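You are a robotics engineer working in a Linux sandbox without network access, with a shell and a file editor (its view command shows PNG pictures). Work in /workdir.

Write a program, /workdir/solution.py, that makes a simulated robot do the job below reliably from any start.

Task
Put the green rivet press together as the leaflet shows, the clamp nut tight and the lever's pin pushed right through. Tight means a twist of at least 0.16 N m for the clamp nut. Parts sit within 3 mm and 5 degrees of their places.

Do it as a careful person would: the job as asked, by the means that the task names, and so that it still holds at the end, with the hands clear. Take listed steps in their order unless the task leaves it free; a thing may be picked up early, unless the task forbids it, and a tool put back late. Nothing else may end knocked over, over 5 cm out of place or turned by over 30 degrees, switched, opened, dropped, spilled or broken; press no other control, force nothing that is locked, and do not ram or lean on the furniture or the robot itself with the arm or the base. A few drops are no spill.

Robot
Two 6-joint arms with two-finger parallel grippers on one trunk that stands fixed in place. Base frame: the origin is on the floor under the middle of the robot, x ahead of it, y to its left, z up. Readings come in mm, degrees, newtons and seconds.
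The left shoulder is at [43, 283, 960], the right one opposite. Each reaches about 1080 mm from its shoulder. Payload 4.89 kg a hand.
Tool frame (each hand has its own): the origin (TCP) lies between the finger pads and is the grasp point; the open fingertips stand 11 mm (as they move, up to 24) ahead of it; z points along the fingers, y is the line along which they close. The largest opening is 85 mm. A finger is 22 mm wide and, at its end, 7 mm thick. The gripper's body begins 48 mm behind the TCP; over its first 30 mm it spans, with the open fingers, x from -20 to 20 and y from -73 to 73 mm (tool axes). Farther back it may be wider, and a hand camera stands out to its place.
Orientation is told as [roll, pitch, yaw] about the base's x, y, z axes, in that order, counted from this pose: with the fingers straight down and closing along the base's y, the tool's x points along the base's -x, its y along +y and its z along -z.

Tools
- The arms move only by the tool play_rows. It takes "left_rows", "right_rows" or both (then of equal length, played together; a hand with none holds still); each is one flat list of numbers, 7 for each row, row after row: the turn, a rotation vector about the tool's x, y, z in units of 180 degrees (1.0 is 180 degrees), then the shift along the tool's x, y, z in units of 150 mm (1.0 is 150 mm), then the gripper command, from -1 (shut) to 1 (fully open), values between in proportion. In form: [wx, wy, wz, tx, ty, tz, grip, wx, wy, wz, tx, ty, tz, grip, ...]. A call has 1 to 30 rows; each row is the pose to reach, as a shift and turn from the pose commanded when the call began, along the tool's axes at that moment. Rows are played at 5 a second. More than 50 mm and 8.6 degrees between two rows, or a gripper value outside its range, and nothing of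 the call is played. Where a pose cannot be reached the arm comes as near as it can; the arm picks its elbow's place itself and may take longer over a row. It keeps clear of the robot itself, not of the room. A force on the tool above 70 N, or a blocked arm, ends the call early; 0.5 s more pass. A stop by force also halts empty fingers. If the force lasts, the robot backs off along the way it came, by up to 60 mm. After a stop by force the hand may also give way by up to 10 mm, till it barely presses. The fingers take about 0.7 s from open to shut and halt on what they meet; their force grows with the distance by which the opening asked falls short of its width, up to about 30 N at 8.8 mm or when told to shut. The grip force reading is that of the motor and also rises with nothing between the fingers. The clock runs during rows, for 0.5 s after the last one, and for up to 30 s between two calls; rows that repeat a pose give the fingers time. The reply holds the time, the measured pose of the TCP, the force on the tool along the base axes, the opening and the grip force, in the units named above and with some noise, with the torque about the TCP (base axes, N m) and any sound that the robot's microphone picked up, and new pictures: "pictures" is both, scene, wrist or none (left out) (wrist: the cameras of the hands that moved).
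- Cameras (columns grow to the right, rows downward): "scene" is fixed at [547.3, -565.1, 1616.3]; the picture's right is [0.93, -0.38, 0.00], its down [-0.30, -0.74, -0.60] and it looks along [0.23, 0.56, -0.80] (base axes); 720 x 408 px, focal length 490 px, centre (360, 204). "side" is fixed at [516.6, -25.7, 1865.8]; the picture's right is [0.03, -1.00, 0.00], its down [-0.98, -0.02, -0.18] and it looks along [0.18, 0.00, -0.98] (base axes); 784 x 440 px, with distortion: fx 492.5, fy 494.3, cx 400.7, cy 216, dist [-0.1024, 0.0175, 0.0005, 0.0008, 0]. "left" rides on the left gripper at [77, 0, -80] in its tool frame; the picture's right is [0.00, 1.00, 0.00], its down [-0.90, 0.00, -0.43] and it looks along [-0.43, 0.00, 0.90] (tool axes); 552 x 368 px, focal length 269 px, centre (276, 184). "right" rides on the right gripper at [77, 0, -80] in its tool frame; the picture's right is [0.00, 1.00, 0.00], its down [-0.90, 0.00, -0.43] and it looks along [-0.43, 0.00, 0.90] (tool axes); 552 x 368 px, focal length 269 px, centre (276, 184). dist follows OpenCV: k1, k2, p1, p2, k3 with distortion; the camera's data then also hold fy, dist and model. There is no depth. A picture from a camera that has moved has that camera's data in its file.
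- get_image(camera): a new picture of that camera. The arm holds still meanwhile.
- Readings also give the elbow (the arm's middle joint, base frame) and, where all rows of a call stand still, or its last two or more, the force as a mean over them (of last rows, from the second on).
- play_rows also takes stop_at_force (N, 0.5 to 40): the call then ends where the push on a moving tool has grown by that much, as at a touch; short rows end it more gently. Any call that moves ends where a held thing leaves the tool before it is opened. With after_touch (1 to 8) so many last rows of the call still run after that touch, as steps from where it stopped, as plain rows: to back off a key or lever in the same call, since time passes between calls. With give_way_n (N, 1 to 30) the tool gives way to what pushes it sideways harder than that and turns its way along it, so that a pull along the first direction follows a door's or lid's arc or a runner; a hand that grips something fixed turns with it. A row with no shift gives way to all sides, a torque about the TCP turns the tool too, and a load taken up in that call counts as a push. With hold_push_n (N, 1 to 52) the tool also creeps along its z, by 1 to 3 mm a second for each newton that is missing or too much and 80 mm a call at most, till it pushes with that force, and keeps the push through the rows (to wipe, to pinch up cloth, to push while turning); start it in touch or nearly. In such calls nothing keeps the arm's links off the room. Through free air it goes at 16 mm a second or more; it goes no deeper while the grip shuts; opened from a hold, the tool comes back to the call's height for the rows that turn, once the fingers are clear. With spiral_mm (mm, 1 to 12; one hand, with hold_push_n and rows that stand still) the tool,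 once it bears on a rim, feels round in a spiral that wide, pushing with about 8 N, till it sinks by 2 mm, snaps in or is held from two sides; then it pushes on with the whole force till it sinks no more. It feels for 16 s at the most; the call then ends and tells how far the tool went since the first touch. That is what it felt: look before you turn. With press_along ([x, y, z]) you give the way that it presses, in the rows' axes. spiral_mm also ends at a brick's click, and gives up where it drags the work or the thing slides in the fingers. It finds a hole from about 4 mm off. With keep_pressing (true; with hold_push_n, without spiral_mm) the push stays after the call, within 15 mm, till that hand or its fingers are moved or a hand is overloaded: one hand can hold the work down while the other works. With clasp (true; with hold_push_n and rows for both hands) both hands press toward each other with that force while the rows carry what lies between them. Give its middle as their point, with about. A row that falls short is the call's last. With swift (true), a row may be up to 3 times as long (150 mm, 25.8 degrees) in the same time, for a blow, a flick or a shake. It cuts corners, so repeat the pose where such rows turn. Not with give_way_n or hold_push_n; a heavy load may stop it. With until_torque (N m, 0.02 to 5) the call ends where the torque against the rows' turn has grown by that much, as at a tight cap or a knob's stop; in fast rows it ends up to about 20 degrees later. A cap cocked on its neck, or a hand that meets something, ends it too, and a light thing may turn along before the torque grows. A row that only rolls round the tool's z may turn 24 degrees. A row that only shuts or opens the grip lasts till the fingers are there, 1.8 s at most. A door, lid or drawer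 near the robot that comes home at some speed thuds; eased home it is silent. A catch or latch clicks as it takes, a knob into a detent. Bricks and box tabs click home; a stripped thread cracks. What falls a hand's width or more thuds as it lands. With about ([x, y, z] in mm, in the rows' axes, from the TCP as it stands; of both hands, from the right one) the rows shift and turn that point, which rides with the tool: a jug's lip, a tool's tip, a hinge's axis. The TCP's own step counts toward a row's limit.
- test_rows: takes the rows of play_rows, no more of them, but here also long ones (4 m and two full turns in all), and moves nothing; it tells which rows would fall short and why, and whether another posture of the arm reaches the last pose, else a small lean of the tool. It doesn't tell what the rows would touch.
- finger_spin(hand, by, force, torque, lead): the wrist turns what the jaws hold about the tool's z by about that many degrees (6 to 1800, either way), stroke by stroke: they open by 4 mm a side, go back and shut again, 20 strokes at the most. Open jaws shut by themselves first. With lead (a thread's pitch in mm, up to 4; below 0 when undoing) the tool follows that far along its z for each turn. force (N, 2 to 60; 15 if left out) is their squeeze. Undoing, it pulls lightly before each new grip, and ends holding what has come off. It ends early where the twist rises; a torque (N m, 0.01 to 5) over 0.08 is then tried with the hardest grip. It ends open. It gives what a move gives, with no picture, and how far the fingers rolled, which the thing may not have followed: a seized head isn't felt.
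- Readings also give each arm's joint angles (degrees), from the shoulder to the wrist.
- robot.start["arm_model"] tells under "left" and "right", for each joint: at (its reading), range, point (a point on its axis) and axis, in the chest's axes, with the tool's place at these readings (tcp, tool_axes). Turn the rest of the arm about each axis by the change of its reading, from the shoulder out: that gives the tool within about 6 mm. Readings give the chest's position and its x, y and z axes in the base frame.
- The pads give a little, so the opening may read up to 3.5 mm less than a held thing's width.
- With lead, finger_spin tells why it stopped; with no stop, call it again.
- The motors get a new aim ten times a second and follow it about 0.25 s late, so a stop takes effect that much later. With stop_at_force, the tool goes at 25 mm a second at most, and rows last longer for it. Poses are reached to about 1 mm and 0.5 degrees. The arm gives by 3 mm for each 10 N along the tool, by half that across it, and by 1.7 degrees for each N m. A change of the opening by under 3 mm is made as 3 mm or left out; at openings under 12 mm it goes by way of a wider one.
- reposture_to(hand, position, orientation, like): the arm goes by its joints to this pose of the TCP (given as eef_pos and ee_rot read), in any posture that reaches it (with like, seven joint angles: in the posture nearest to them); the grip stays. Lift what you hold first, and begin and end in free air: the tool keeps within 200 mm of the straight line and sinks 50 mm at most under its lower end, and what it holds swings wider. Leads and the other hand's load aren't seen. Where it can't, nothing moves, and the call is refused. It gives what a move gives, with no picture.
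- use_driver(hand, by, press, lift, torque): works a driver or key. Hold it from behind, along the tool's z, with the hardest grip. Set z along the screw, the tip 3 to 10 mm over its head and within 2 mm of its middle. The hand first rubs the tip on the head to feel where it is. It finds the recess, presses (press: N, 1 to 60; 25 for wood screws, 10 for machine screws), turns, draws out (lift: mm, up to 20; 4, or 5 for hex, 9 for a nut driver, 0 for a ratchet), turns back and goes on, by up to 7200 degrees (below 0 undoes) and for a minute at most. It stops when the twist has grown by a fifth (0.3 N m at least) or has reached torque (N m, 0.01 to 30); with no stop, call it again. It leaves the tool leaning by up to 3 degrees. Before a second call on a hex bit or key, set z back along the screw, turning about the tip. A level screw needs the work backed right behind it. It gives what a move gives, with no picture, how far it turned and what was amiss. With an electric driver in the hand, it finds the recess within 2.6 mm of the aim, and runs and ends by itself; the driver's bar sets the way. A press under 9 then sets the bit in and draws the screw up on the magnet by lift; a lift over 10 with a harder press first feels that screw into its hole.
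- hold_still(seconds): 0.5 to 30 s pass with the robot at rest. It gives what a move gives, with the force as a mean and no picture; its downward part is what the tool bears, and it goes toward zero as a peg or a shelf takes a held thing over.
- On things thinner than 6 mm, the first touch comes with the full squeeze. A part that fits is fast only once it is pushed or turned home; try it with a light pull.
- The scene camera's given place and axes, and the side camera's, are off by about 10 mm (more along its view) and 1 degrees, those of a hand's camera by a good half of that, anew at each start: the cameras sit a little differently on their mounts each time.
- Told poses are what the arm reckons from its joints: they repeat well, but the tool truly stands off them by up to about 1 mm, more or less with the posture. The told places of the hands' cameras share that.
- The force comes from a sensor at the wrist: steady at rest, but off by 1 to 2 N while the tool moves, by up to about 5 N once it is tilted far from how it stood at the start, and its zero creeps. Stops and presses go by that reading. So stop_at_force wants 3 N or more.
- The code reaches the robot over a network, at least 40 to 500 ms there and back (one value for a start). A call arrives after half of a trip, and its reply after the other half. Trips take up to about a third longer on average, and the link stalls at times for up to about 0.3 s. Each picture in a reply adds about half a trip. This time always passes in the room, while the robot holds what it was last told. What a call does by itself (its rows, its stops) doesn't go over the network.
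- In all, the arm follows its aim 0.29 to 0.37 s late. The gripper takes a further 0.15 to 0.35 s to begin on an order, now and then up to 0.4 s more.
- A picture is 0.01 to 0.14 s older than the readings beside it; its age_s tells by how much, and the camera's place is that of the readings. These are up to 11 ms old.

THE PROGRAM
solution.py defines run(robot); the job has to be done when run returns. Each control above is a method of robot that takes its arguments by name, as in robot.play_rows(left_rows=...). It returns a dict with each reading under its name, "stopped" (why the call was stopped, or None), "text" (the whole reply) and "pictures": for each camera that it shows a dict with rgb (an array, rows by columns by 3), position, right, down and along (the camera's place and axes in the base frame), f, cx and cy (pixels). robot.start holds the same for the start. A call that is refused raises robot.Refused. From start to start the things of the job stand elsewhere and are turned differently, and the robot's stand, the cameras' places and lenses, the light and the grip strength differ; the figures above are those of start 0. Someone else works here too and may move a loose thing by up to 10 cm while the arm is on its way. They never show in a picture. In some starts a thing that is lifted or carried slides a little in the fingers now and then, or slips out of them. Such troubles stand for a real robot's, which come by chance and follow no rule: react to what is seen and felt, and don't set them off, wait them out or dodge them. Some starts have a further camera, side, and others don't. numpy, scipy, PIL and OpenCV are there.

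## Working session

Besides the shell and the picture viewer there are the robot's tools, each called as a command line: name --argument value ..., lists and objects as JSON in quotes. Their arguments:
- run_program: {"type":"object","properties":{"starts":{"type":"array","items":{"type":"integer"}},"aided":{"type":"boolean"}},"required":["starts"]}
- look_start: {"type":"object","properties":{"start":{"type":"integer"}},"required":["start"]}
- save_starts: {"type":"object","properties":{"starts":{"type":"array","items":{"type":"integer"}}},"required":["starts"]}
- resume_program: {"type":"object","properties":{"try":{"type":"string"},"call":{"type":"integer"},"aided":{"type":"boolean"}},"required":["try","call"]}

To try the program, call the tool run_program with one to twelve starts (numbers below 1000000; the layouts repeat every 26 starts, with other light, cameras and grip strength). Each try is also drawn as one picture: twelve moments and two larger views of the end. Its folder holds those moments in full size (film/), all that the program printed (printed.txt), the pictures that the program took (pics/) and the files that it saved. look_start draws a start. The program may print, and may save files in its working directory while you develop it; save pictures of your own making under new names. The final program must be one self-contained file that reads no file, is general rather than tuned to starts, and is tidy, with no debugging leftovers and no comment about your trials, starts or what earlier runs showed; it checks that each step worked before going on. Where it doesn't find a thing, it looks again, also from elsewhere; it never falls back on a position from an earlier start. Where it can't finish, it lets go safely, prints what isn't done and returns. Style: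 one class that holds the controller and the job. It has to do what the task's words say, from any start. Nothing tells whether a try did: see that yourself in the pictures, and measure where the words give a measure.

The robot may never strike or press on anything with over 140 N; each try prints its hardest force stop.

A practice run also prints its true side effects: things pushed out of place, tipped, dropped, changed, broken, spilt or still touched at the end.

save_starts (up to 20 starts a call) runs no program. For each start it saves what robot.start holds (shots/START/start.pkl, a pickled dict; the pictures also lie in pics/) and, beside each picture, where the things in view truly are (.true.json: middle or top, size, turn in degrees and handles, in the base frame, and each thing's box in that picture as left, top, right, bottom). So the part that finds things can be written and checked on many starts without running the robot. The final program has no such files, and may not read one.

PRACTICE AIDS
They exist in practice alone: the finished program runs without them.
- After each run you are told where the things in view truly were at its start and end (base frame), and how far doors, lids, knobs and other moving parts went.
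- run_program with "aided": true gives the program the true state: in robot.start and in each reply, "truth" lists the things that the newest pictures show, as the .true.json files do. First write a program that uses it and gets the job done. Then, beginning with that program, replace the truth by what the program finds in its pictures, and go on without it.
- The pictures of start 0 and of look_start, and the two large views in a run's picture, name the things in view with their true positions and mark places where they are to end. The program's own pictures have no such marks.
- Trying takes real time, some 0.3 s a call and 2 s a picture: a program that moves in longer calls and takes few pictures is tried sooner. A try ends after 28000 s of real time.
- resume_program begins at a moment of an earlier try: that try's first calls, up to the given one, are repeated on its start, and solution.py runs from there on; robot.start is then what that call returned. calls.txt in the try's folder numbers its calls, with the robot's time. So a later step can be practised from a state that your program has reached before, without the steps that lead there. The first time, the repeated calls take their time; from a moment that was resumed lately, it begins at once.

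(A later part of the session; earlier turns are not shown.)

```bash
cd /workdir && cat src/4_vision.py
```

```text
    # ------------------------------------------------------------ seeing

    def look(self, hand):
        """Takes a picture with a hand's camera. A hand's first picture has to show mostly bench."""
        shot = self.robot.get_image(camera=hand)['pictures'][hand]
        rgb, told = shot['rgb'].astype(np.float32), camera_pose(shot)
        bench = self.bench_colour.setdefault(hand, np.median(rgb[90:230, 130:420], axis=(0, 1)))
        tools = {side: self.tool(side) for side in HANDS}
        tools[hand] = told @ invert(self.mount[hand])
        image = cv2.GaussianBlur(rgb * np.float32(130 / bench.mean()), (0, 0), 0.6)
        slopes = np.stack([cv2.Sobel(image, -1, *order) / 8 for order in ((1, 0), (0, 1))], axis=-1)
        return SimpleNamespace(hand=hand, told=told, offset=np.zeros(3), tools=tools,
                               gaps={side: round(self.gap(side)) for side in HANDS},
                               focal=shot['f'], centre=np.array([shot['cx'], shot['cy']]) - 0.5,
                               size=np.array(rgb.shape[1::-1]), colours=colour_maps(rgb, bench),
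                               image=image, slopes=slopes)

    def eye(self, view):
        return shift(view.offset) @ view.told @ self.mount_error[view.hand]

    def project(self, view, points):
        """The pixels of points, and which of them lie in the picture."""
        local = apply(invert(self.eye(view)), points)
        pixels = view.focal * local[..., :2] / np.maximum(local[..., 2:], 1) + view.centre
        return pixels, (local[..., 2] > 20) & (pixels > 3).all(-1) & (pixels < view.size - 4).all(-1)

    def blockers(self, view, names):
        """The hands and these things as groups of solids, each with its pose and a margin."""
        groups = [(hand_solids(view.gaps[side])[:-2 if side == view.hand else None], view.tools[side], 1.0)
                  for side in HANDS]
        return groups + [(SHAPES[name].solids, self.where[name], -1.2) for name in names]

    def in_sight(self, view, name, pose, points, own=True):
        eye = self.eye(view)[:3, 3]
        seen = self.project(view, points)[1]
        groups = self.blockers(view, set(self.where) - {name}) + own * [(SHAPES[name].solids, pose, -0.25)]
        for solids, frame, margin in groups:
            back = invert(frame)
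            seen[seen] = ~screened(solids, apply(back, points[seen]), apply(back, eye), margin)
        return seen

    def unexplained(self, view, name=None):
        """The pixels that show neither a hand nor a known thing that might be taken for this one."""
        colour = name and SHAPES[name].solids[0].colour
        alike = {colour, 'paper', 'wood' if name != 'die' else None}
        others = [other for other in self.where
                  if other != name and alike & {solid.colour for solid in SHAPES[other].solids}]
        free = np.ones(view.size[::-1], np.uint8)
        for solids, frame, _ in self.blockers(view, others):
            for solid in solids:
                corners = apply(frame, np.vstack(solid.corners))
                if apply(invert(self.eye(view)), corners)[:, 2].min() > 5:
                    cv2.fillConvexPoly(free, cv2.convexHull(self.project(view, corners)[0].astype(np.int32)), 0)
        return cv2.erode(free, np.ones((4, 4), np.uint8))

    def visible_edges(self, view, name, pose):
        """Points on the edges of a thing that a picture should show distinctly, with pixels and normals."""
        points, directions, numbers = outline_of(SHAPES[name], apply(invert(pose), self.eye(view)[:3, 3]))
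        points, directions = apply(pose, points), directions @ pose[:3, :3].T
        keep = self.in_sight(view, name, pose, points)
        points, numbers = points[keep], numbers[keep]
        pixels = self.project(view, points)[0]
        along = unit(self.project(view, points + 0.1 * directions[keep])[0] - pixels)
        normals = along[:, ::-1] * [1, -1]
        one, two = cKDTree(pixels).query_pairs(6, output_type='ndarray').T
        twins = ((numbers[one] != numbers[two]) & (abs((along[one] * along[two]).sum(1)) > 0.9)
                 & (abs(((pixels[one] - pixels[two]) * normals[one]).sum(1)) < 2.5))
        keep = ~np.isin(np.arange(len(points)), [one[twins], two[twins]])
        return SimpleNamespace(points=points[keep], pixels=pixels[keep], normals=normals[keep],
                               wanted=0.08 * len(directions))

    def match(self, view, name, pose, reach):
        """Pairs the visible edges of a thing at this pose with edges in the picture."""
        edges, eye = self.visible_edges(view, name, pose), self.eye(view)
        image, colour = view.image, SHAPES[name].solids[0].colour
        if reach > 3 and colour != 'wood':
            image = np.dstack([image, 100 * view.colours[COLOURS.index(colour)]])
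        edges.misses, strengths = nearest_edges(image, edges.pixels, edges.normals, reach)
        local = apply(invert(eye), edges.points)
        inward = -(edges.normals * local[:, :2]).sum(1) / local[:, 2]
        edges.pull = np.column_stack([edges.normals, inward]) * view.focal / local[:, 2:] @ eye[:3, :3].T
        edges.weights = ramp(strengths, 4, 20)
        return edges

    def scan(self, name, views, pose, directions):
        """Slides a thing over a plane and returns the few poses at which its edges meet the most contrast."""
        offsets = np.mgrid[-16:17, -16:17].reshape(2, -1).T @ directions * 0.6 * SHAPES[name].step
        scores = np.zeros(len(offsets))
        for view in views:
            edges = self.visible_edges(view, name, pose)
            pixels, inside = self.project(view, edges.points + offsets[:, None])
            columns, rows = np.moveaxis((pixels + 0.5) * inside[..., None], -1, 0).astype(int)
            across = (view.slopes[rows, columns] @ edges.normals[:, :, None])[..., 0]
            scores += (inside * ramp(length(across), 3, 16)).sum(1)
        grid = scores.reshape(33, 33).astype(np.float32)
        peaks = np.flatnonzero(grid == cv2.dilate(grid, np.ones((3, 3))))
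        return [shift(offsets[peak]) @ pose for peak in peaks[np.argsort(-scores[peaks])[:3]]]

    def refine(self, name, pose, views, slack, axes=np.eye(4), reaches=(6, 4, 2.5, 1.5, 1.5)):
        """Fits a thing's edges to pictures. Slack is how far it may shift along and turn about the axes."""
        frame = axes.copy()
        frame[:3, 3] = apply(pose, SHAPES[name].middle)
        inside, twist = invert(frame) @ pose, np.zeros(6)
        for reach in reaches:
            found = [self.match(view, name, pose, reach) for view in views]
            jacobian = np.vstack([leverage(edges, frame @ shift(twist[:3])) for edges in found])
            step, support = robust_step(jacobian, found, slack, twist, reach)
            twist += step
            pose = frame @ nudge(twist) @ inside
        return SimpleNamespace(pose=pose, support=support)

    def likeness(self, name, poses, views, masks=None):
        """How well the colours on and around a thing agree with the pictures; with masks, for many poses."""
        form, chance = SHAPES[name], np.random.default_rng(0)
        spots, labels = form.skin, form.colours
        if form.solids[0].colour == 'wood':
            spots = np.vstack([edge for edge in form.edges if edge[0, 2] > form.corners[:, 2].min()])
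            spots[:, 3:] = 0, 0, 1
        chosen = chance.permutation(len(spots))[:140 if len(poses) > 200 else 400]
        halo = chance.permutation(form.halo)[:24]
        turned = np.swapaxes(poses[:, :3, :3], 1, 2)
        points = np.vstack([spots[chosen, :3], halo]) @ turned + poses[:, None, :3, 3]
        normals, own = spots[chosen, 3:] @ turned, len(chosen)
        labels = np.append(labels[chosen], [form.colours[0]] * len(halo))
        mirrors = labels[:own] == np.where(normals[..., 2] < 0.5, COLOURS.index('steel'), -1)
        mirrors |= labels[:own] == np.where(normals[..., 2] > 0.9, COLOURS.index('brass'), -1)
        agreed, asked = np.zeros((2, *points.shape[:2]))
        for number, view in enumerate(views):
            pixels, inside = self.project(view, points)
            columns, rows = np.moveaxis((pixels + 0.5) * inside[..., None], -1, 0).astype(int)
            sight = unit(self.eye(view)[:3, 3] - form.middle @ turned - poses[:, :3, 3])
            weight = 1.0 * inside * (masks[number][rows, columns] if masks else
                                     self.in_sight(view, name, poses[0], points[0], own=False))
            weight[:, :own] *= np.maximum((normals @ sight[..., None])[..., 0], 0) * ~mirrors
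            agreed += weight * view.colours[labels, rows, columns]
            asked += weight
        on = agreed[:, :own].sum(1) / (asked[:, :own].sum(1) + 0.04 * (~mirrors).sum(1) + 0.1)
        return on * (1 - (agreed[:, own:].sum(1) + 1) / (asked[:, own:].sum(1) + 2))

    def coverage(self, views, masks, colour, points):
        """How much of a colour the pictures show around each point."""
        agreed, asked = np.zeros((2, len(points)))
        for view, mask in zip(views, masks):
            pixels, inside = self.project(view, points)
            columns, rows = ((pixels + 0.5) * inside[:, None]).astype(int).T
            amount = cv2.blur(view.colours[COLOURS.index(colour)].astype(np.float32) * mask, (9, 9))
            agreed += inside * mask[rows, columns] * amount[rows, columns]
            asked += inside * mask[rows, columns]
        return agreed / (asked + 0.3)

    def outline_bench(self, views, height):
        grid = np.moveaxis(np.mgrid[350:1500:10, -1000:1000:10, height:height + 1], 0, -1)
        share = self.coverage(views, [self.unexplained(view) for view in views], 'bench', grid.reshape(-1, 3))
        area = cv2.morphologyEx((share > 0.6).astype(np.uint8).reshape(grid.shape[:2]), cv2.MORPH_OPEN, np.ones((5, 5)))
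        _, pieces, sizes, _ = cv2.connectedComponentsWithStats(area)
        top = grid[pieces == 1 + sizes[1:, cv2.CC_STAT_AREA].argmax()][:, 0, :2]
        self.bench = prism('bench', cv2.boxPoints(cv2.minAreaRect(top.astype(np.float32))), 0, height)

    def search(self, name, views, rest, floor, yaws=range(0, 360, 15)):
        """The likeliest poses of a thing that rests in this attitude at this height, by colour."""
        form, masks = SHAPES[name], [self.unexplained(view, name) for view in views]
        landmark = apply(rest, np.vstack(form.solids[0].corners).mean(0))
        drop = floor - apply(rest, form.corners)[:, 2].min()
        rest = shift(*-landmark[:2], drop) @ rest
        cell, (low, high) = 2 * form.step, np.percentile(self.bench.outline, [0, 100], axis=0)
        spots = np.mgrid[low[0]:high[0]:cell, low[1]:high[1]:cell, 1:2].reshape(3, -1).T
        spots = spots[distance([self.bench], spots) < 0]
        spots[:, 2] = landmark[2] + drop
        yaws = [0] if name in ROUND and abs(rest[2, 2]) > 0.99 else yaws
        spots = spots[np.argsort(-self.coverage(views, masks, form.solids[0].colour, spots))[:6000 // len(yaws)]]
        places = np.array([(x, y, yaw) for x, y, _ in spots for yaw in yaws])

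        scores, best = self.likeness(name, flat_poses(places) @ rest, views, masks), []
        chance = np.random.default_rng(0)
        for _ in range(6):
            place = places[scores.argmax()]
            scores[(length(places[:, :2] - place[:2]) < 25) & (abs(wrap(places[:, 2] - place[2])) < 50)] = -1
            for size in (1, 0.5, 0.25):
                tries = place + size * chance.normal(size=(100, 3)) * [cell, cell, 8 * (len(yaws) > 1)]
                tries[0] = place
                worth = self.likeness(name, flat_poses(tries) @ rest, views, masks)
                place = tries[worth.argmax()]
            best.append((worth.max(), flat_poses(place[None])[0] @ rest))
        return [pose for _, pose in sorted(best, key=lambda found: -found[0])[:4]]

    def showing(self, views, point):
        """The three nearest pictures that show a point."""
        views = sorted(views, key=lambda view: length(view.told[:3, 3] - point))
        return [view for view in views if self.project(view, point[None])[1][0]][:3]

    def best_fit(self, name, views, guesses, slack, axes=None):
        """Fits each guessed pose to the pictures and returns the fit that they bear out best."""
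        fits = []
        for guess in guesses:
            near = self.showing(views, apply(guess, SHAPES[name].middle))
            fit = self.refine(name, guess, near if near and name != 'leaflet' else views, slack,
                              turn('z', bearing(guess[:3, 0])) if axes is None else axes)
            fit.colour = self.likeness(name, fit.pose[None], views)[0]
            fit.worth = (0.1 + fit.colour) * fit.support ** 2
            fits.append(fit)
        return max(fits, key=lambda fit: fit.worth)

    def polish(self, name, views, guesses):
        """Fits a resting thing from the guessed poses, then from likely ones around the best of them."""
        slack = (15, 15, 0.5, 25, 0.7, 15) if name == 'lever' else (15, 15, 0.3, 0.2, 0.2, 15)
        pose = self.best_fit(name, views, guesses, slack).pose
        near = self.showing(views, apply(pose, SHAPES[name].middle))
        return self.best_fit(name, views, [pose] + self.scan(name, near, pose, np.eye(3)[:2]), slack)

    def find(self, name, views):
        """The pose of a resting thing that the pictures bear out best."""
        floor = self.bench.high
        if name == 'block':
            guesses = [shift(apply(self.where['die'], (0, 0, 14))) @ turn('z', angle) for angle in range(0, 360, 30)]
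        elif name == 'cradle':
            yaw = bearing(self.where['base'][:3, 0])
            guesses = self.search(name, views, np.eye(4), floor, [yaw])
            guesses.append(shift(*apply(self.where['lever'], (68, 0, 0))[:2], floor) @ turn('z', yaw))
        elif name == 'leaflet':
            guesses = self.search(name, views, np.eye(4), floor, range(-45, 46, 15))
        elif name == 'lever':
            guesses = self.search(name, views, turn('y', -1), floor) + self.search(name, views, turn('y', 3), floor + 2)
        elif name == 'pin':
            guesses = self.search(name, views, turn('x', 90), floor)
            guesses += [pose @ about((0, 0, -13), turn('y', 180)) for pose in guesses]
        else:
            guesses = self.search(name, views, np.eye(4), floor + 36 * (name == 'die'))
        return self.polish(name, views, guesses)

    def calibrate(self, views, base, twists):
        """Fits the base's pose together with the twists by which the cameras sit off their told places."""
        twists, offsets = np.array(twists, float), np.zeros((len(views), 3))
        for reach, give in ((14, 6), (10, 6), (7, 4), (4, 2), (2.5, 0.5), (1.5, 0.4), (1.5, 0.4)):
            self.mount_error = {hand: nudge(twist) for hand, twist in zip(HANDS, twists)}
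            blocks, found = [], []
            for number, view in enumerate(views):
                view.offset = offsets[number]
                edges = self.match(view, 'base', base, reach)
                block = np.zeros((len(edges.misses), 18 + offsets.size))
                first = 6 + 6 * HANDS.index(view.hand)
                block[:, :6] = leverage(edges, base)
                block[:, first:first + 6] = -leverage(edges, self.eye(view))
                block[:, 18 + 3 * number:21 + 3 * number] = -edges.pull
                blocks.append(block)
                found.append(edges)
            slack = [50, 50, 50, 0.01, 0.01, 20] + [6, 6, 8, 0.6, 0.6, 0.6] * 2 + [give] * offsets.size
            strain = np.concatenate([np.zeros(6), twists.ravel(), offsets.ravel()])
            step, support = robust_step(np.vstack(blocks), found, slack, strain, reach)
            base = base @ nudge(step[:6] * [1, 1, 1, 0, 0, 1])
            twists += step[6:18].reshape(2, 6)
            offsets += step[18:].reshape(-1, 3)
        return SimpleNamespace(base=base, twists=twists, support=support)

    def viewpoint(self, hand, target, veer, lean):
        """A free pose within reach from which a hand's camera looks at a point from well above, or None."""
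        heading, cloud = bearing(target - self.shoulder[hand]), self.obstacles(hand)
        for tilt, far in product((0, 10, 20, 30, 40), range(230, 400, 20)):
            pose = (shift(target) @ turn('z', heading) @ turn('y', -tilt) @ attitude(veer, lean)
                    @ shift(-apply(self.mount[hand], (0, 0, far))))
            posture = self.posture(hand, pose)
            if (pose[2, 3] > self.bench.high + 160 and posture.stretch < 795 and abs(posture.roll) < 168
                    and self.clearance(hand, pose, WIDE, cloud) >= 25):
                return pose
        return None

    def look_at(self, target, veer=0, lean=0, hands=HANDS):
        """A close picture of a point, as a list that is empty if no free hand can take it."""
        for hand in sorted(hands, key=lambda side: length(target - self.shoulder[side])):
            if hand not in self.held:
                self.park(self.other(hand))
                pose = self.viewpoint(hand, target, veer, lean)
                if pose is not None:
                    self.opening[hand] = WIDE
                    self.travel(hand, pose)
                    return [self.look(hand)]
        return []

    def overview(self, aside=0):
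        """Pictures of the whole bench from above."""
        views = []
        for hand in HANDS:
            side = np.sign(self.shoulder[hand][1])
            if hand in self.held:
                continue
            self.park(self.other(hand))
            self.opening[hand] = WIDE
            for x, y, z, yaw, lean in ((690, 330, 1090, 0, 0), (850, 370, 1050, -90, 0), (660, 130, 1110, 0, 28)):
                self.travel(hand, shift(x, side * (y + aside) + 50, z) @ attitude(side * yaw, lean))
                views.append(self.look(hand))
        return views

    def locate(self, name, views):
        """Finds a resting thing for sure. Pictures that it takes to that end are added to the views."""
        self.where.pop(name, None)
        for veer in (0, 75, -75, None, 0, 140, -140, 40):
            fit = self.find(name, views)
            middle = apply(fit.pose, SHAPES[name].middle)
            close = [view for view in self.showing(views, middle) if length(view.told[:3, 3] - middle) < 300]
            if fit.support > 0.55 and fit.colour > 0.15 and (close or name == 'leaflet'):
                self.where[name] = fit.pose
                return
            views += self.overview(-90) if veer is None else self.look_at(middle, veer)
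        raise RuntimeError(f'the {name} is not to be seen')

    def survey(self):
        """Finds the bench, the base and how the cameras sit, and then all the other things."""
        views = self.overview()
        self.outline_bench(views, 740)
        guesses = [self.search('base', views, np.eye(4), height)[0] for height in range(700, 781, 20)]
        self.where['base'], around = guesses[2], []
        self.where['leaflet'] = self.find('leaflet', views).pose
        middle = apply(guesses[2], (45, 0, 10))
        for hand, (veer, lean) in product(HANDS[::-1], ((-150, 0), (-75, -5), (0, 25), (75, -15), (150, 0))):
            around += self.look_at(middle, veer, lean, [hand])
        flip = about(SHAPES['base'].middle, turn('z', 180))
        fits = [self.calibrate(around, pose, np.zeros((2, 6))) for guess in guesses for pose in (guess, guess @ flip)]
        fit = max(fits, key=lambda fit: fit.support)
        fit = self.calibrate(around, fit.base, fit.twists)
        if fit.support < 0.7:
            raise RuntimeError('the base is not to be seen')
        self.where['base'] = fit.base
        self.outline_bench(views, fit.base[2, 3] - 20)
        views += around[2::5]
        for name in ('leaflet', 'head', 'lever', 'collar', 'guard', 'spring', 'nut', 'die', 'ram', 'pin'):
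            self.locate(name, views)
        for name in ('block', 'cradle'):
            fit = self.find(name, views)
            if fit.support < 0.5:
                fit = self.find(name, views + self.look_at(apply(fit.pose, SHAPES[name].middle), 60))
            if fit.support > 0.42:
                self.where[name] = fit.pose
```

```bash
cd /workdir && cat src/5_job.py; cat tools/dev.py tools/build.sh tools/log.sh tools/show.py tools/off.py
```

```text
    # ------------------------------------------------------------ handling

    def anchored_look(self, hand):
        """A picture whose camera is set right by the base in it, as the arm stands a little off its told pose."""
        view, base = self.look(hand), self.where['base']
        fit = self.refine('base', base, [view], (0.8, 0.8, 0.8, 0.01, 0.01, 0.01), reaches=(4, 2.5, 1.5, 1.5))
        view.offset = base[:3, 3] - fit.pose[:3, 3]
        return view

    def holds(self, hand):
        return hand in self.held and abs(self.gap(hand) - self.held[hand].width + 0.7) < 3

    def pick(self, plan):
        """Takes a thing as planned, watching it on the way down."""
        hand, name, views = plan.hand, plan.name, []
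        self.park(self.other(hand))
        self.opening[hand] = plan.opening
        self.travel(hand, shift(0, 0, 55) @ self.where[name] @ plan.reach)
        for height in (22, 12):
            views.append(self.look(hand))
            fit = self.polish(name, views, [self.where[name]])
            moved = length(apply(fit.pose, SHAPES[name].middle) - apply(self.where[name], SHAPES[name].middle))
            if fit.support < 0.45 or fit.colour < 0.12:
                del self.where[name]
                raise RuntimeError(f'the {name} is not where it was')
            if name in ROUND:
                fit.pose = self.aligned(self.where[name], fit.pose)
            self.where[name] = fit.pose
            if moved > 8 or self.taking(hand, plan, fit.pose, self.obstacles(without=name))[0] == np.inf:
                return False
            self.settle(hand, shift(0, 0, height) @ fit.pose @ plan.reach)
        self.move_by(hand, (0, 0, -12), pace=2.5, stop_at_force=5)
        if self.tool(hand)[2, 3] - (self.where[name] @ plan.reach)[2, 3] > 2.5:
            raise RuntimeError(f'the fingers met something on the way to the {name}')
        self.set_fingers(hand, 0)
        self.held[hand] = plan
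        plan.origin = self.where[name]
        if not self.holds(hand):
            raise RuntimeError(f'the fingers missed the {name}')
        self.move_by(hand, (0, 0, 20), pace=4)
        self.move_by(hand, (0, 0, 25), pace=10)
        self.check_hold(hand, [self.look(hand)])
        return True

    def aligned(self, pose, goal):
        """A round thing's pose, laid on the goal's axis with the least turn."""
        pose = spin(swing(pose[:3, 2], goal[:3, 2])) @ pose
        return shift(goal[:3, 3] - pose[:3, 3]) @ pose

    def check_hold(self, hand, views):
        """Measures how a thing sits in a hand. The first of the pictures is that hand's own."""
        load = self.held[hand]
        if not self.holds(hand):
            raise RuntimeError(f'the {load.name} has slipped out')
        tool = shift(views[0].offset) @ views[0].tools[hand]
        pose = tool @ invert(load.grip)
        fit = self.refine(load.name, pose, views, (1.5, 0.7, 1.2, 0.4, 1.2, 0.4), tool)
        if fit.support < 0.6:
            pads = apply(tool, (0, 0, fingertip(load.width) - 6))
            guesses = [pose]
            for angle in (0, -6, 6, -14, 14, -24, 24):
                tilted = about(pads, spin(tool[:3, 1] * angle)) @ pose
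                guesses += self.scan(load.name, views, tilted, tool[:3, [0, 2]].T)[:2]
            fit = self.best_fit(load.name, views, guesses, (4, 0.7, 4, 0.5, 5, 0.5), tool)
        if fit.support < 0.35:
            raise RuntimeError(f'the {load.name} does not sit right in the hand')
        load.grip, self.where[load.name] = invert(fit.pose) @ tool, fit.pose
        return fit.pose

    def let_go(self, hand):
        self.set_fingers(hand, self.held.pop(hand).width + 9)

    def set_down(self, hand, goal):
        """Sets what a hand holds on the bench."""
        load = self.held[hand]
        self.travel(hand, shift(0, 0, 30) @ goal @ load.grip)
        self.check_hold(hand, [self.look(hand)])
        self.settle(hand, shift(0, 0, 8) @ goal @ load.grip)
        self.move_by(hand, (0, 0, -14), pace=1.5, stop_at_force=3)
        self.let_go(hand)
        self.move_by(hand, (0, 0, 50), pace=10)

    def bring_near(self, name, hands):
        """A plan by which one of the hands takes a part to its place; if need be the part is shifted first."""
        for _ in range(5):
            if name not in self.where:
                self.locate(name, self.overview())
            plan = self.plan(name, self.where[name], hands, *self.places(name))
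            if plan:
                return plan
            plan = self.relay(name, hands)
            if self.pick(plan):
                self.set_down(plan.hand, plan.goal)
        raise RuntimeError(f'the {name} does not come within reach')

    def fetch(self, name, hands=HANDS):
        """Gets a part into one of the hands, gripped as its place needs it, and tells into which."""
        for _ in range(4):
            for hand, load in self.held.items():
                if load.name == name:
                    return hand
            self.pick(self.bring_near(name, hands))
        raise RuntimeError(f'the {name} could not be taken')

    def present(self, hand):
        """Carries a part to just before its place."""
        load = self.held[hand]
        goals, way_out = self.places(load.name)
        bother, goal = self.best_goal(hand, load, goals, way_out, self.obstacles(without=load.name), {})
        if bother == np.inf:
            raise RuntimeError(f'the {load.name} sits too badly in the hand')
        self.travel(hand, shift(way_out) @ goal @ load.grip)

    def watch_head(self, views):
        if 'head' in self.done:
            self.where['head'] = self.refine('head', self.where['head'], views, (0.7, 1.2, 0.7, 0.5, 0.7, 1.5),
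                                             self.where['base']).pose

    def correct(self, hand, pose, share):
        """Moves a part seen at a pose to a share of the way out of its place; tells how far off it was."""
        name = self.held[hand].name
        goals, way_out = self.places(name)
        goal = shift(share * way_out) @ (self.aligned(pose, goals[0]) if name in ROUND else goals[0])
        self.move(hand, goal @ invert(pose) @ self.aim[hand], pace=3, twirl=2)
        return length(apply(goal, SHAPES[name].corners) - apply(pose, SHAPES[name].corners)).max()

    def line_up(self, hand):
        for _ in range(4):
            views = [self.anchored_look(hand)]
            pose = self.check_hold(hand, views)
            self.watch_head(views)
            if self.correct(hand, pose, 1) < 1.2:
                return

    def push_in(self, hand, force=5, beyond=2):
        """Moves a lined-up part into its place, feeling for the way in if it meets a rim."""
        name = self.held[hand].name
        way_out = self.places(name)[1]
        inward, end = -unit(way_out), self.tool(hand)[:3, 3] - way_out
        for attempt in range(3):
            self.move_by(hand, inward * ((end - self.tool(hand)[:3, 3]) @ inward + beyond), pace=2,
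                         stop_at_force=force + 2 * attempt)
            if (end - self.tool(hand)[:3, 3]) @ inward < 1.6 or not self.holds(hand):
                break
            if attempt < 2:
                self.follow(hand, [self.aim[hand]] * 3, hold_push_n=9, spiral_mm=3,
                            press_along=[float(part) for part in inward @ self.aim[hand][:3, :3]])
        return (end - self.tool(hand)[:3, 3]) @ inward

    def off_place(self, name, views):
        """How far from its place a part is seen; inf if it isn't seen there."""
        goal = self.places(name)[0][0]
        fit = self.refine(name, goal, views, (2, 2, 4, 1.5, 1.5, 2))
        self.where[name] = fit.pose
        return length(apply(fit.pose, SHAPES[name].middle) - apply(goal, SHAPES[name].middle)) \
            if fit.support > 0.35 else np.inf

    # ------------------------------------------------------------ the steps

    def fit(self, name):
        """Takes a part, sets it in its place and sees that it sits there."""
        hand = self.fetch(name)
        self.park(self.other(hand))
        self.present(hand)
        for _ in range(3):
            self.line_up(hand)
            hover = self.aim[hand]
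            if self.push_in(hand) < 1.6:
                break
            self.move_by(hand, (0, 0, hover[2, 3] - self.aim[hand][2, 3]), pace=4)
        else:
            raise RuntimeError(f'the {name} does not go in')
        self.let_go(hand)
        self.move_by(hand, (0, 0, 35), pace=8)
        views = [self.anchored_look(hand)]
        self.watch_head(views)
        if self.off_place(name, views) > 2.8:
            del self.where[name]
            raise RuntimeError(f'the {name} does not sit in its place')

    def twist(self, hand):
        """The torque with which something resists the hand's clockwise turn."""
        return self.reply[hand + '_wrist_torque'][2]

    def tighten(self):
        """Runs the nut down in quarter turns that keep the fingers clear of the fork, then nips it up."""
        base = self.where['base']
        options = [(hand, bearing(base[:3, 0]) + flip) for hand in HANDS for flip in (0, 180)]

        def on_nut(yaw, height):
            return shift(apply(base, (0, 0, height + 5))) @ attitude(yaw) @ shift(0, 0, -fingertip(41))

        def strain(hand, yaw):
            postures = [self.posture(hand, on_nut(yaw + angle, 130)) for angle in (-50, 0, 50)]
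            return postures[1].stretch + 1000 * (abs(postures[1].roll) > 118)

        hand, yaw = min(options, key=lambda option: strain(*option))
        height = apply(invert(base), self.where['nut'][:3, 3])[2]
        self.park(self.other(hand))
        self.opening[hand] = 52
        self.travel(hand, on_nut(yaw + 45, height + 30))
        base = shift(-self.anchored_look(hand).offset) @ base
        for stroke_number in range(45):
            self.move(hand, on_nut(yaw + 45, height), pace=5)
            self.set_fingers(hand, 0)
            if abs(self.gap(hand) - 41) > 2.5:
                raise RuntimeError('the fingers missed the nut')
            height = max(90, height - PITCH / 4)
            free = self.move(hand, on_nut(yaw - 45, height), twirl=3.5 if height < 94 else 6, until_torque=0.08)
            self.set_fingers(hand, 50)
            if not free and self.nip_up(hand, yaw):
                self.where['nut'] = self.where['base'] @ shift(0, 0, 90)
                self.move_by(hand, (0, 0, 35), pace=8)
                return
        raise RuntimeError('the nut does not get tight')

    def nip_up(self, hand, yaw):
        """Turns the nut on by single degrees till it is tight, well short of stripping it."""
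        left = wrap(bearing(-self.aim[hand][:3, 0]) - yaw) + 45
        if left < 45:
            self.move(hand, self.aim[hand] @ turn('z', -30 * ((90 - left) // 30)))
        rest = np.mean([self.follow(hand, [self.aim[hand]]) * self.twist(hand) for _ in range(6)])
        self.set_fingers(hand, 0)
        twists = [0, 0]
        while len(twists) < 45 and np.median(twists[-3:]) < TIGHT:
            self.follow(hand, [self.aim[hand] @ turn('z', 1)] * 2)
            twists.append(self.twist(hand) - rest)
        self.set_fingers(hand, 50)
        return np.median(twists[-3:]) >= TIGHT

    def hang_lever(self):
        """One hand holds the lever in the fork while the other pushes the pin through."""
        handle = apply(self.places('lever')[0][0], (200, 0, 0))
        holder, pusher = sorted(HANDS, key=lambda hand: length(handle - self.shoulder[hand]) - length(
            self.where['base'][:3, 3] - self.shoulder[hand]))
        self.fetch('pin', [pusher])
        self.fetch('lever', [holder])
        self.present(holder)
        self.present(pusher)

        def watch():
            views = [self.anchored_look(hand) for hand in (holder, pusher)]
            self.watch_head(views[1:])
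            return self.check_hold(holder, views), self.check_hold(pusher, views[1:])

        for _ in range(4):
            if self.correct(holder, watch()[0], 1) < 1.2:
                break
        if self.push_in(holder, force=3, beyond=0) > 2:
            raise RuntimeError('the lever does not go into the fork')
        for _ in range(4):
            lever, pin = watch()
            if max(self.correct(holder, lever, 0), self.correct(pusher, pin, 1)) < 1.2:
                break
        if self.push_in(pusher, force=14, beyond=8) > 1.6:
            raise RuntimeError('the pin does not go through')
        self.let_go(pusher)
        self.move_by(pusher, (-10, 0, 30), pace=8)
        views = [self.anchored_look(pusher)]
        self.watch_head(views)
        self.off_place('pin', views)
        self.let_go(holder)
        self.move_by(holder, (0, 0, 40), pace=8)

    def recover(self):
        """Empties the hands safely after a step has gone wrong and lifts them."""
        for hand in HANDS:
            self.aim[hand] = self.tool(hand)
            if hand in self.held and not self.holds(hand):
                self.where.pop(self.held[hand].name, None)
                self.let_go(hand)
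            self.move(hand, self.within_reach(hand, shift(0, 0, 40) @ self.aim[hand]), pace=8, stop_at_force=15)

    def attempt(self, step, *arguments):
        for remaining in range(3, -1, -1):
            try:
                return step(*arguments)
            except (RuntimeError, self.robot.Refused):
                self.recover()
                if not remaining:
                    raise

    def run(self):
        steps = [(name, self.fit, name) for name in ('die', 'guard', 'collar', 'head', 'nut')]
        steps += [('tightening', self.tighten), ('spring', self.fit, 'spring'), ('ram', self.fit, 'ram'),
                  ('lever and pin', self.hang_lever)]
        try:
            self.attempt(self.survey)
            for title, *step in steps:
                if title not in self.done:
                    self.attempt(*step)
                    self.done.append(title)
        except (RuntimeError, self.robot.Refused) as trouble:
            print(f'Stopped because {trouble}. Not done:', ', '.join(t for t, *_ in steps if t not in self.done))
        for hand in HANDS:
            self.park(hand)


def run(robot):
    RivetPress(robot).run()


# ======== development hooks (not part of the final program)
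import pickle, time, traceback, os
np.set_printoptions(precision=1, suppress=True, linewidth=200)

def true_poses(truth):
    out={}
    for t in truth or []:
        n=t['name'].split()[-1]; out[n]=t
    return out

_print=print
def print(*a,**k):
    with open('log.txt','a') as f: _print(*a,file=f)
    t=' '.join(map(str,a))
    if any(w in t for w in('END','Stopped')): _print(t[:200])

class Proxy:
    def __init__(s,r,n=0): s.r=r; s.n=n; s.start=r.start; s.Refused=r.Refused; s.truth={}; s.raw=None
    def __getattr__(s,k):
        f=getattr(s.r,k)
        def g(**kw):
            s.n+=1; rep=f(**kw)
            if k=='get_image': s.truth=true_poses(rep.get('truth')); s.raw=rep['pictures'][kw['camera']]
            else:
                if rep['stopped'] and 'as much as was asked' not in rep['stopped']: print('      STOP',s.n,rep['stopped'][:150])
                for key in rep:
                    if 'sound' in key and rep[key]: print('      SOUND',s.n,rep[key])
            return rep
        return g

class Dev(RivetPress):
    def say(s,*a): print(f'[{s.robot.n} {s.reply["time_s"]:.0f}s]',*a,flush=True)
    def err(s,n,pose):
        t=s.robot.truth.get(n)
        if t is None: return ''
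        e=apply(pose,SHAPES[n].middle)-t['centre']
        return f"err {e} true {t['centre']} yaw {t['yaw']:.0f} tilt {t['tilt']}"
    def look(s,hand):
        v=super().look(hand); v.n=s.robot.n; v.truth=s.robot.truth
        raw=dict(s.robot.raw); raw['rgb']=cv2.imencode('.jpg',raw['rgb'],[1,97,cv2.IMWRITE_JPEG_SAMPLING_FACTOR,cv2.IMWRITE_JPEG_SAMPLING_FACTOR_444])[1]
        pickle.dump(dict(pic=raw,hand=hand,tools=v.tools,gaps=v.gaps,truth=s.robot.truth,where=dict(s.where),mount=s.mount,mount_error=s.mount_error,bench=s.bench,bench_colour=s.bench_colour,held={h:vars(l).copy() for h,l in s.held.items()},done=list(s.done)),open(f'view{v.n:04d}.pkl','wb'))
        return v
    def anchored_look(s,hand):
        v=super().anchored_look(hand); s.say('    anchor',hand,v.offset); return v
    def find(s,name,views):
        t=time.time(); f=super().find(name,views); m=apply(f.pose,SHAPES[name].middle)
        tr=[v.truth[name] for v in views if name in v.truth]
        s.say(f'  find {name} {m} col {f.colour:.2f} sup {f.support:.2f}',f'err {m-tr[-1]["centre"]}' if tr else '',f'{time.time()-t:.0f}s'); return f
    def polish(s,name,views,g):
        f=super().polish(name,views,g)
        if len(views)<3: s.say(f'    polish {name} col {f.colour:.2f} sup {f.support:.2f}',s.err(name,f.pose))
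        return f
    def plan(s,name,pose,hands,goals,way):
        t=time.time(); p=super().plan(name,pose,hands,goals,way)
        if p:
            a=pose@p.reach; b=p.goal@p.grip; d=lambda T:f'yaw {bearing(T[:3,1])-90:.0f} lean {np.degrees(np.arcsin(T[:3,2]@np.cross(T[:3,1],[0,0,1]))):.0f}'
            s.say(f'  plan {name} {p.hand} cost {p.cost:.1f} open {p.opening} w {p.width} pick {a[:3,3]} {d(a)} -> {b[:3,3]} {d(b)} {time.time()-t:.0f}s')
        else: s.say(f'  plan {name} none {time.time()-t:.0f}s')
        return p
    def refine(s,*a,**k):
        s.lastfit=super().refine(*a,**k); return s.lastfit
    def check_hold(s,hand,views):
        g=s.held[hand].grip; p=super().check_hold(hand,views); n=s.held[hand].name; m=SHAPES[n].middle
        d=apply(invert(s.held[hand].grip),m)-apply(invert(g),m)
        sup=s.refine(n,p,views,[.01]*6,reaches=(1.5,)).support
        s.say(f'    hold {n} gap {s.gap(hand)} shift {d} turn {spin_of(invert(s.held[hand].grip)@g)} sup {sup:.2f}',s.err(n,p)); return p
    def watch_head(s,views):
        super().watch_head(views)
        if 'head' in s.done:
            r=invert(s.where['base'])@s.where['head']; s.say(f'    head {r[:3,3]} {spin_of(r)} sup {s.lastfit.support:.2f}',s.err('head',s.where['head']))
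    def correct(s,hand,pose,share):
        a=s.aim[hand]; r=super().correct(hand,pose,share); s.say(f'    correct {s.held[hand].name} {r:.2f}',s.aim[hand][:3,3]-a[:3,3],spin_of(s.aim[hand]@invert(a))); return r
    def push_in(s,hand,**k):
        n=s.robot.n; r=super().push_in(hand,**k); s.say(f'  push {s.held[hand].name} left {r:.1f} calls {s.robot.n-n}',s.reply[hand+'_ft_force']); return r
    def follow(s,hand,poses,**o):
        p=s.tool(hand); r=super().follow(hand,poses,**o)
        if 'spiral_mm' in o: s.say('  SPIRAL from',p[:3,3],'moved',s.tool(hand)[:3,3]-p[:3,3])
        if 'until_torque' in o and not r: s.say('  torque stop',s.reply[hand+'_eef_pos'],s.reply[hand+'_ee_rot'],s.reply[hand+'_wrist_torque'])
        return r
    def twist(s,hand):
        t=super().twist(hand); s.tw.append(t); return t
    def nip_up(s,hand,yaw):
        s.tw=[]; r=super().nip_up(hand,yaw); s.say('  nip',r,' '.join(f'{t*100:.0f}' for t in s.tw)); return r
    def off_place(s,name,views):
        r=super().off_place(name,views); s.say(f'  off_place {name} {r:.1f} sup {s.lastfit.support:.2f}',s.err(name,s.where[name])); return r
    def recover(s):
        s.say('TROUBLE',traceback.format_exc().strip().split('\n')[-1]); super().recover()
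    def survey(s):
        if 'base' not in s.where or len(s.where)<10:
            super().survey(); s.say('base',s.where['base'][:3,3],f"{bearing(s.where['base'][:3,0]):.2f}")
    def attempt(s,step,*a):
        s.follow('left',[s.aim['left']]) if s.where else None
        pickle.dump({k:v for k,v in vars(s).items() if k not in('robot','reply')},open(f'state{s.robot.n:04d}.pkl','wb'))
        s.say('STEP',step.__name__,*a,f'cpu {time.process_time():.0f}')
        return super().attempt(step,*a)

def run(robot):
    if RESUME:
        b=Dev.__new__(Dev); vars(b).update(pickle.loads(RESUME)); b.robot=Proxy(robot,RESUME_AT); b.reply=robot.start
    else: b=Dev(Proxy(robot))
    b.run(); b.say('END',b.done,f'cpu {time.process_time():.0f}')
#!/bin/bash
# build.sh final | dev [state.pkl]
cd /workdir
cat src/1_*.py src/2_*.py src/3_*.py src/4_*.py src/5_*.py > solution.py
if [ "$1" = dev ]; then
  cat tools/dev.py >> solution.py
  if [ -n "$2" ]; then python -c "
import sys,re,base64,zlib
print('import base64,zlib; RESUME=zlib.decompress(base64.b64decode(%r)); RESUME_AT=%d'%(base64.b64encode(zlib.compress(open('$2','rb').read())).decode(),int(re.findall(r'state(\d+)','$2')[0])))" >> solution.py
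  else echo "RESUME=None" >> solution.py; fi
fi
python -c "import solution" && wc -l solution.py
#!/bin/bash
# log.sh run [grep pattern] : the dev log without the survey's finds
grep -v ' find \|anchor' /workdir/runs/$1/log.txt | grep -E "${2:-.}" | sed 's/  */ /g; s/\[ /[/g; s/ \]/]/g; s/\.0,/,/g; s/\.0\]/]/g' | cut -c1-${3:-170}
"""show.py run scale n n n : saved views with the then-believed outlines"""
exec(open('/workdir/tools/off.py').read())
run,sc=sys.argv[1],float(sys.argv[2]); ims=[]
for n in sys.argv[3:]:
    b=Off(); k=min(numbers(run),key=lambda m:abs(m-int(n.rstrip('p')))); v=b.saved(run,k); im=draw(b,v,{} if n[-1]=='p' else b.where,sc)
    cv2.putText(im,f'{k} {v.hand}',(5,20),0,.6,(0,255,255),2); ims.append(im)
mont(ims,'/workdir/tmp/m.png',min(len(ims),max(1,int(1700/552/sc))))
"""offline harness"""
import sys,time,pickle,glob; sys.path.insert(0,'/workdir/tools')
from data import *
from mont import mont
exec(''.join(open(f).read() for f in sorted(glob.glob('/workdir/src/[1-5]_*.py'))))
np.set_printoptions(precision=1, suppress=True, linewidth=200)
class Off(RivetPress):
    def __init__(self):
        self.bench_colour={}; self.where={}; self.mount_error={h:np.eye(4) for h in HANDS}; self.robot=self; self.held={}; self.done=[]
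        a=np.radians(25.5); M=shift(77.6,0,-80.1); M[:3,:3]=[[0,-np.cos(a),-np.sin(a)],[1,0,0],[0,-np.sin(a),np.cos(a)]]
        self.mount={h:M for h in HANDS}; self.shoulder={'left':np.array([60,420,960.]),'right':np.array([60,-420,960.])}
        self.aim={h:shift(self.shoulder[h]+[460,0,100])@attitude(0) for h in HANDS}; self.cur={'gap':85}; self.opening=dict.fromkeys(HANDS,85)
    def get_image(self,camera): return {'pictures':{camera:self.cur['pic']}}
    def tool(self,h): return self.cur['tools'][h] if 'tools' in self.cur else shift(0,0,3000)
    def gap(self,h): return self.cur['gaps'][h] if 'gaps' in self.cur else self.cur['gap']
    def view(self,v):
        self.cur=v; w=self.look(v['h']); w.rgb=v['pic']['rgb']; w.truth=v.get('truth'); w.tag=v.get('tag'); return w
    def saved(self,run,n,state=True):
        f=f'/workdir/runs/{run}/view{n:04d}.pkl'; v=pickle.load(open(f,'rb')); v['h']=v['hand']; v['pic']['rgb']=cv2.imdecode(v['pic']['rgb'],1)
        if state:
            for k in 'where mount mount_error bench bench_colour done'.split(): setattr(self,k,v[k])
            self.held={h:SimpleNamespace(**l) for h,l in v['held'].items()}; self.aim=dict(v['tools'])
        return self.view(v)
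G=globals()
def numbers(run): return sorted(int(f[-8:-4]) for f in glob.glob(f'/workdir/runs/{run}/view*.pkl'))
def draw(b,view,things,sc=2,crop=None,flip=True):
    im=cv2.resize(view.rgb[...,::-1],None,fx=sc,fy=sc,interpolation=cv2.INTER_CUBIC); im=(255*(im/255.)**.8).astype(np.uint8); allp=[]
    for n,T in things.items():
        P=apply(T,outline_of(SHAPES[n],apply(invert(T),b.eye(view)[:3,3]))[0]); uv=b.project(view,P)[0]; allp.append(uv)
        for q in (uv[b.in_sight(view,n,T,P)]+.5)*sc-.5: cv2.circle(im,tuple(np.round(q*8).astype(int)),7,(255,0,255),-1,cv2.LINE_AA,3)
    if crop:
        c=(np.vstack(allp).mean(0)*sc).astype(int); im=cv2.getRectSubPix(im,(crop,crop),tuple(map(float,c)))
    return np.ascontiguousarray(im[::-1,::-1] if flip else im)
```

```bash
cd /workdir && cat tools/data.py tools/mont.py; ls runs data data/s0 | head -120; cat tmp/t6.py tmp/t5.py tmp/t2.py
```

```text
import pickle,numpy as np,cv2
def load(s):
    D=pickle.load(open(f'/workdir/data/s{s}.pkl','rb'))
    for v in D['views']: v['pic']['rgb']=cv2.imdecode(v['pic']['rgb'],1)
    return D
def true_poses(G,truth):
    """truth list -> poses in the frames of SHAPES (resting parts only)"""
    shift,turn,S=G['shift'],G['turn'],G['SHAPES']; out={}
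    for t in truth:
        n=t['name'].split()[-1]; c=shift(t['centre'])
        if n=='leaflet': out[n]=shift(*t['centre'][:2],740)@turn('z',t['yaw']+90)@shift(-96.5,0,0)
        elif n=='pin': out[n]=c@turn('z',t['yaw']+90)@turn('y',90)@turn('z',90)@shift(-S[n].middle)
        elif n=='lever': out[n]=c@turn('z',t['yaw'])@turn('y',3.2 if t['centre'][2]>756 else -1)@shift(-S[n].middle)
        else: out[n]=c@turn('z',t['yaw'])@shift(-S[n].middle)
    return out
def fixtures(G,col):
    shift,turn=G['shift'],G['turn']; r=turn('z',-90)
    return dict(base=shift(col[0],col[1],760)@r,block=shift(col[0]+90,col[1]-270,790)@r,cradle=shift(col[0]-85,col[1]-275,740)@r)
import sys, cv2, numpy as np
def mont(files, out, cols=2, scale=1.0, labels=True):
    ims=[]
    for f in files:
        im=cv2.imread(f) if isinstance(f,str) else f
        if im is None: continue
        im=cv2.resize(im,None,fx=scale,fy=scale,interpolation=cv2.INTER_CUBIC if scale>1 else cv2.INTER_AREA)
        if labels and isinstance(f,str): cv2.putText(im,f[-32:],(3,12),cv2.FONT_HERSHEY_SIMPLEX,0.4,(0,255,255),1)
        ims.append(im)
    h=max(i.shape[0] for i in ims); w=max(i.shape[1] for i in ims)
    rows=(len(ims)+cols-1)//cols
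    M=np.zeros((rows*h,cols*w,3),np.uint8)
    for k,i in enumerate(ims):
        M[(k//cols)*h:(k//cols)*h+i.shape[0],(k%cols)*w:(k%cols)*w+i.shape[1]]=i
    cv2.imwrite(out,M)
if __name__=='__main__':
    mont(sys.argv[4:],sys.argv[1],int(sys.argv[2]),float(sys.argv[3]))
data:
cal.pkl
s0.pkl
s1.pkl
s10.pkl
s11.pkl
s12.pkl
s13.pkl
s14.pkl
s15.pkl
s16.pkl
s17.pkl
s18.pkl
s19.pkl
s2.pkl
s3.pkl
s4.pkl
s5.pkl
s6.pkl
s7.pkl
s8.pkl
s9.pkl

runs:
002_start1
004_start0
005_start0
006_start0
007_start0
008_start0
009_start0
010_start0
011_start0
012_start0
013_start0
014_start0
015_start0
016_start0
017_start0
018_start0
019_start0
019_start1
019_start5
019_start6
020_start10
020_start11
020_start2
020_start3
020_start4
020_start7
020_start8
020_start9
021_start12
021_start13
021_start14
021_start15
021_start16
021_start17
021_start18
021_start19
022_start0
023_start0
exec(open('/workdir/tools/off.py').read())
CAL=pickle.load(open('data/cal.pkl','rb')); ims=[]
for a in sys.argv[1:]:
    s,n=a.split(':'); s=int(s)
    D=load(s); b=Off(); b.where['base'],b.mount_error,b.bench=CAL[s]
    v=[b.view(v) for v in D['views'] if v['tag'] in('over',n)][-1]
    P={**fixtures(G,D['col']),**true_poses(G,v.truth)}; b.where.update({k:P[k] for k in P if k!='base'})
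    f=b.polish(n,[v],[P[n]]); print(a,round(f.support,2),round(f.colour,2),apply(f.pose,SHAPES[n].middle)-apply(P[n],SHAPES[n].middle))
    sc=1.3 if n=='lever' else 4
    ims+=[draw(b,v,{n:f.pose},sc,400)]
mont(ims,'tmp/m.png',4)
# planner on the true layouts
exec(open('/workdir/tools/off.py').read())
CAL=pickle.load(open('data/cal.pkl','rb'))
for s in map(int,sys.argv[1:]):
    D=load(s); b=Off(); _,b.mount_error,b.bench=CAL[s]
    b.where={**fixtures(G,D['col']),**true_poses(G,[t for v in D['views'][::-1] for t in v['truth']])}
    print('start',s,D['col'][:2])
    for n in 'die guard collar head nut spring ram pin lever'.split():
        t=time.time(); hands={'pin':['left'],'lever':['right']}.get(n,HANDS)
        d=lambda T:f'{T[:3,3].round()} yaw {wrap(bearing(T[:3,1])-90):.0f} lean {np.degrees(np.arcsin(T[:3,2]@np.cross(T[:3,1],[0,0,1]))):.0f}'
        p=b.plan(n,b.where[n],hands,*b.places(n))
        if not p:
            try: p=b.relay(n,hands)
            except RuntimeError as e: print('  ',n,'FAIL',b.where[n][:3,3]); b.where[n]=b.places(n)[0][0]; continue
            print(f'   relay {n} {p.hand} {p.cost:.1f} {p.opening} {d(b.where[n]@p.reach)} -> {d(p.goal@p.grip)}'); b.where[n]=p.goal
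            p=b.plan(n,b.where[n],hands,*b.places(n))
        print(f'   {n} {p.hand} {p.cost:.1f} {p.opening} {d(b.where[n]@p.reach)} -> {d(p.goal@p.grip)} {time.time()-t:.0f}s',flush=True)
        b.where[n]=p.goal
exec(open('/workdir/tools/off.py').read())
CAL=pickle.load(open('data/cal.pkl','rb'))
for s in map(int,sys.argv[1:]) if sys.argv[1:] else range(20):
    D=load(s); b=Off(); b.where['base'],b.mount_error,b.bench=CAL[s]
    A=[b.view(v) for v in D['views']]; cal=[v for v in A if v.tag=='cal']; V=A[:4]+cal[2::5]
    P={**fixtures(G,D['col']),**true_poses(G,[t for v in D['views'][::-1] for t in v['truth']])}; t0=time.time(); line=f'{s:2d}'
    b.where['leaflet']=P['leaflet']
    for n in 'head lever collar guard spring nut die ram pin block cradle'.split():
        V+=[v for v in A if v.tag==n]
        f=b.find(n,V)
        b.where[n]=f.pose; m=SHAPES[n].middle; e=length((apply(f.pose,m)-apply(P[n],m)))
        ax=2 if n=='pin' else 0; a=0 if n in ROUND and n!='pin' else wrap(bearing(f.pose[:3,ax])-bearing(P[n][:3,ax]))
        if n in('cradle',): a=(a+90)%180-90
        line+=f" {n[:3]} {f.colour*100:.0f}/{f.support*100:.0f}"+(f" **{e:.0f},{a:.0f}" if e>2.5 or abs(a)>3 else '')
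    print(line,f'{time.time()-t0:.0f}s',flush=True)ls: cannot access 'data/s0': No such file or directory
```

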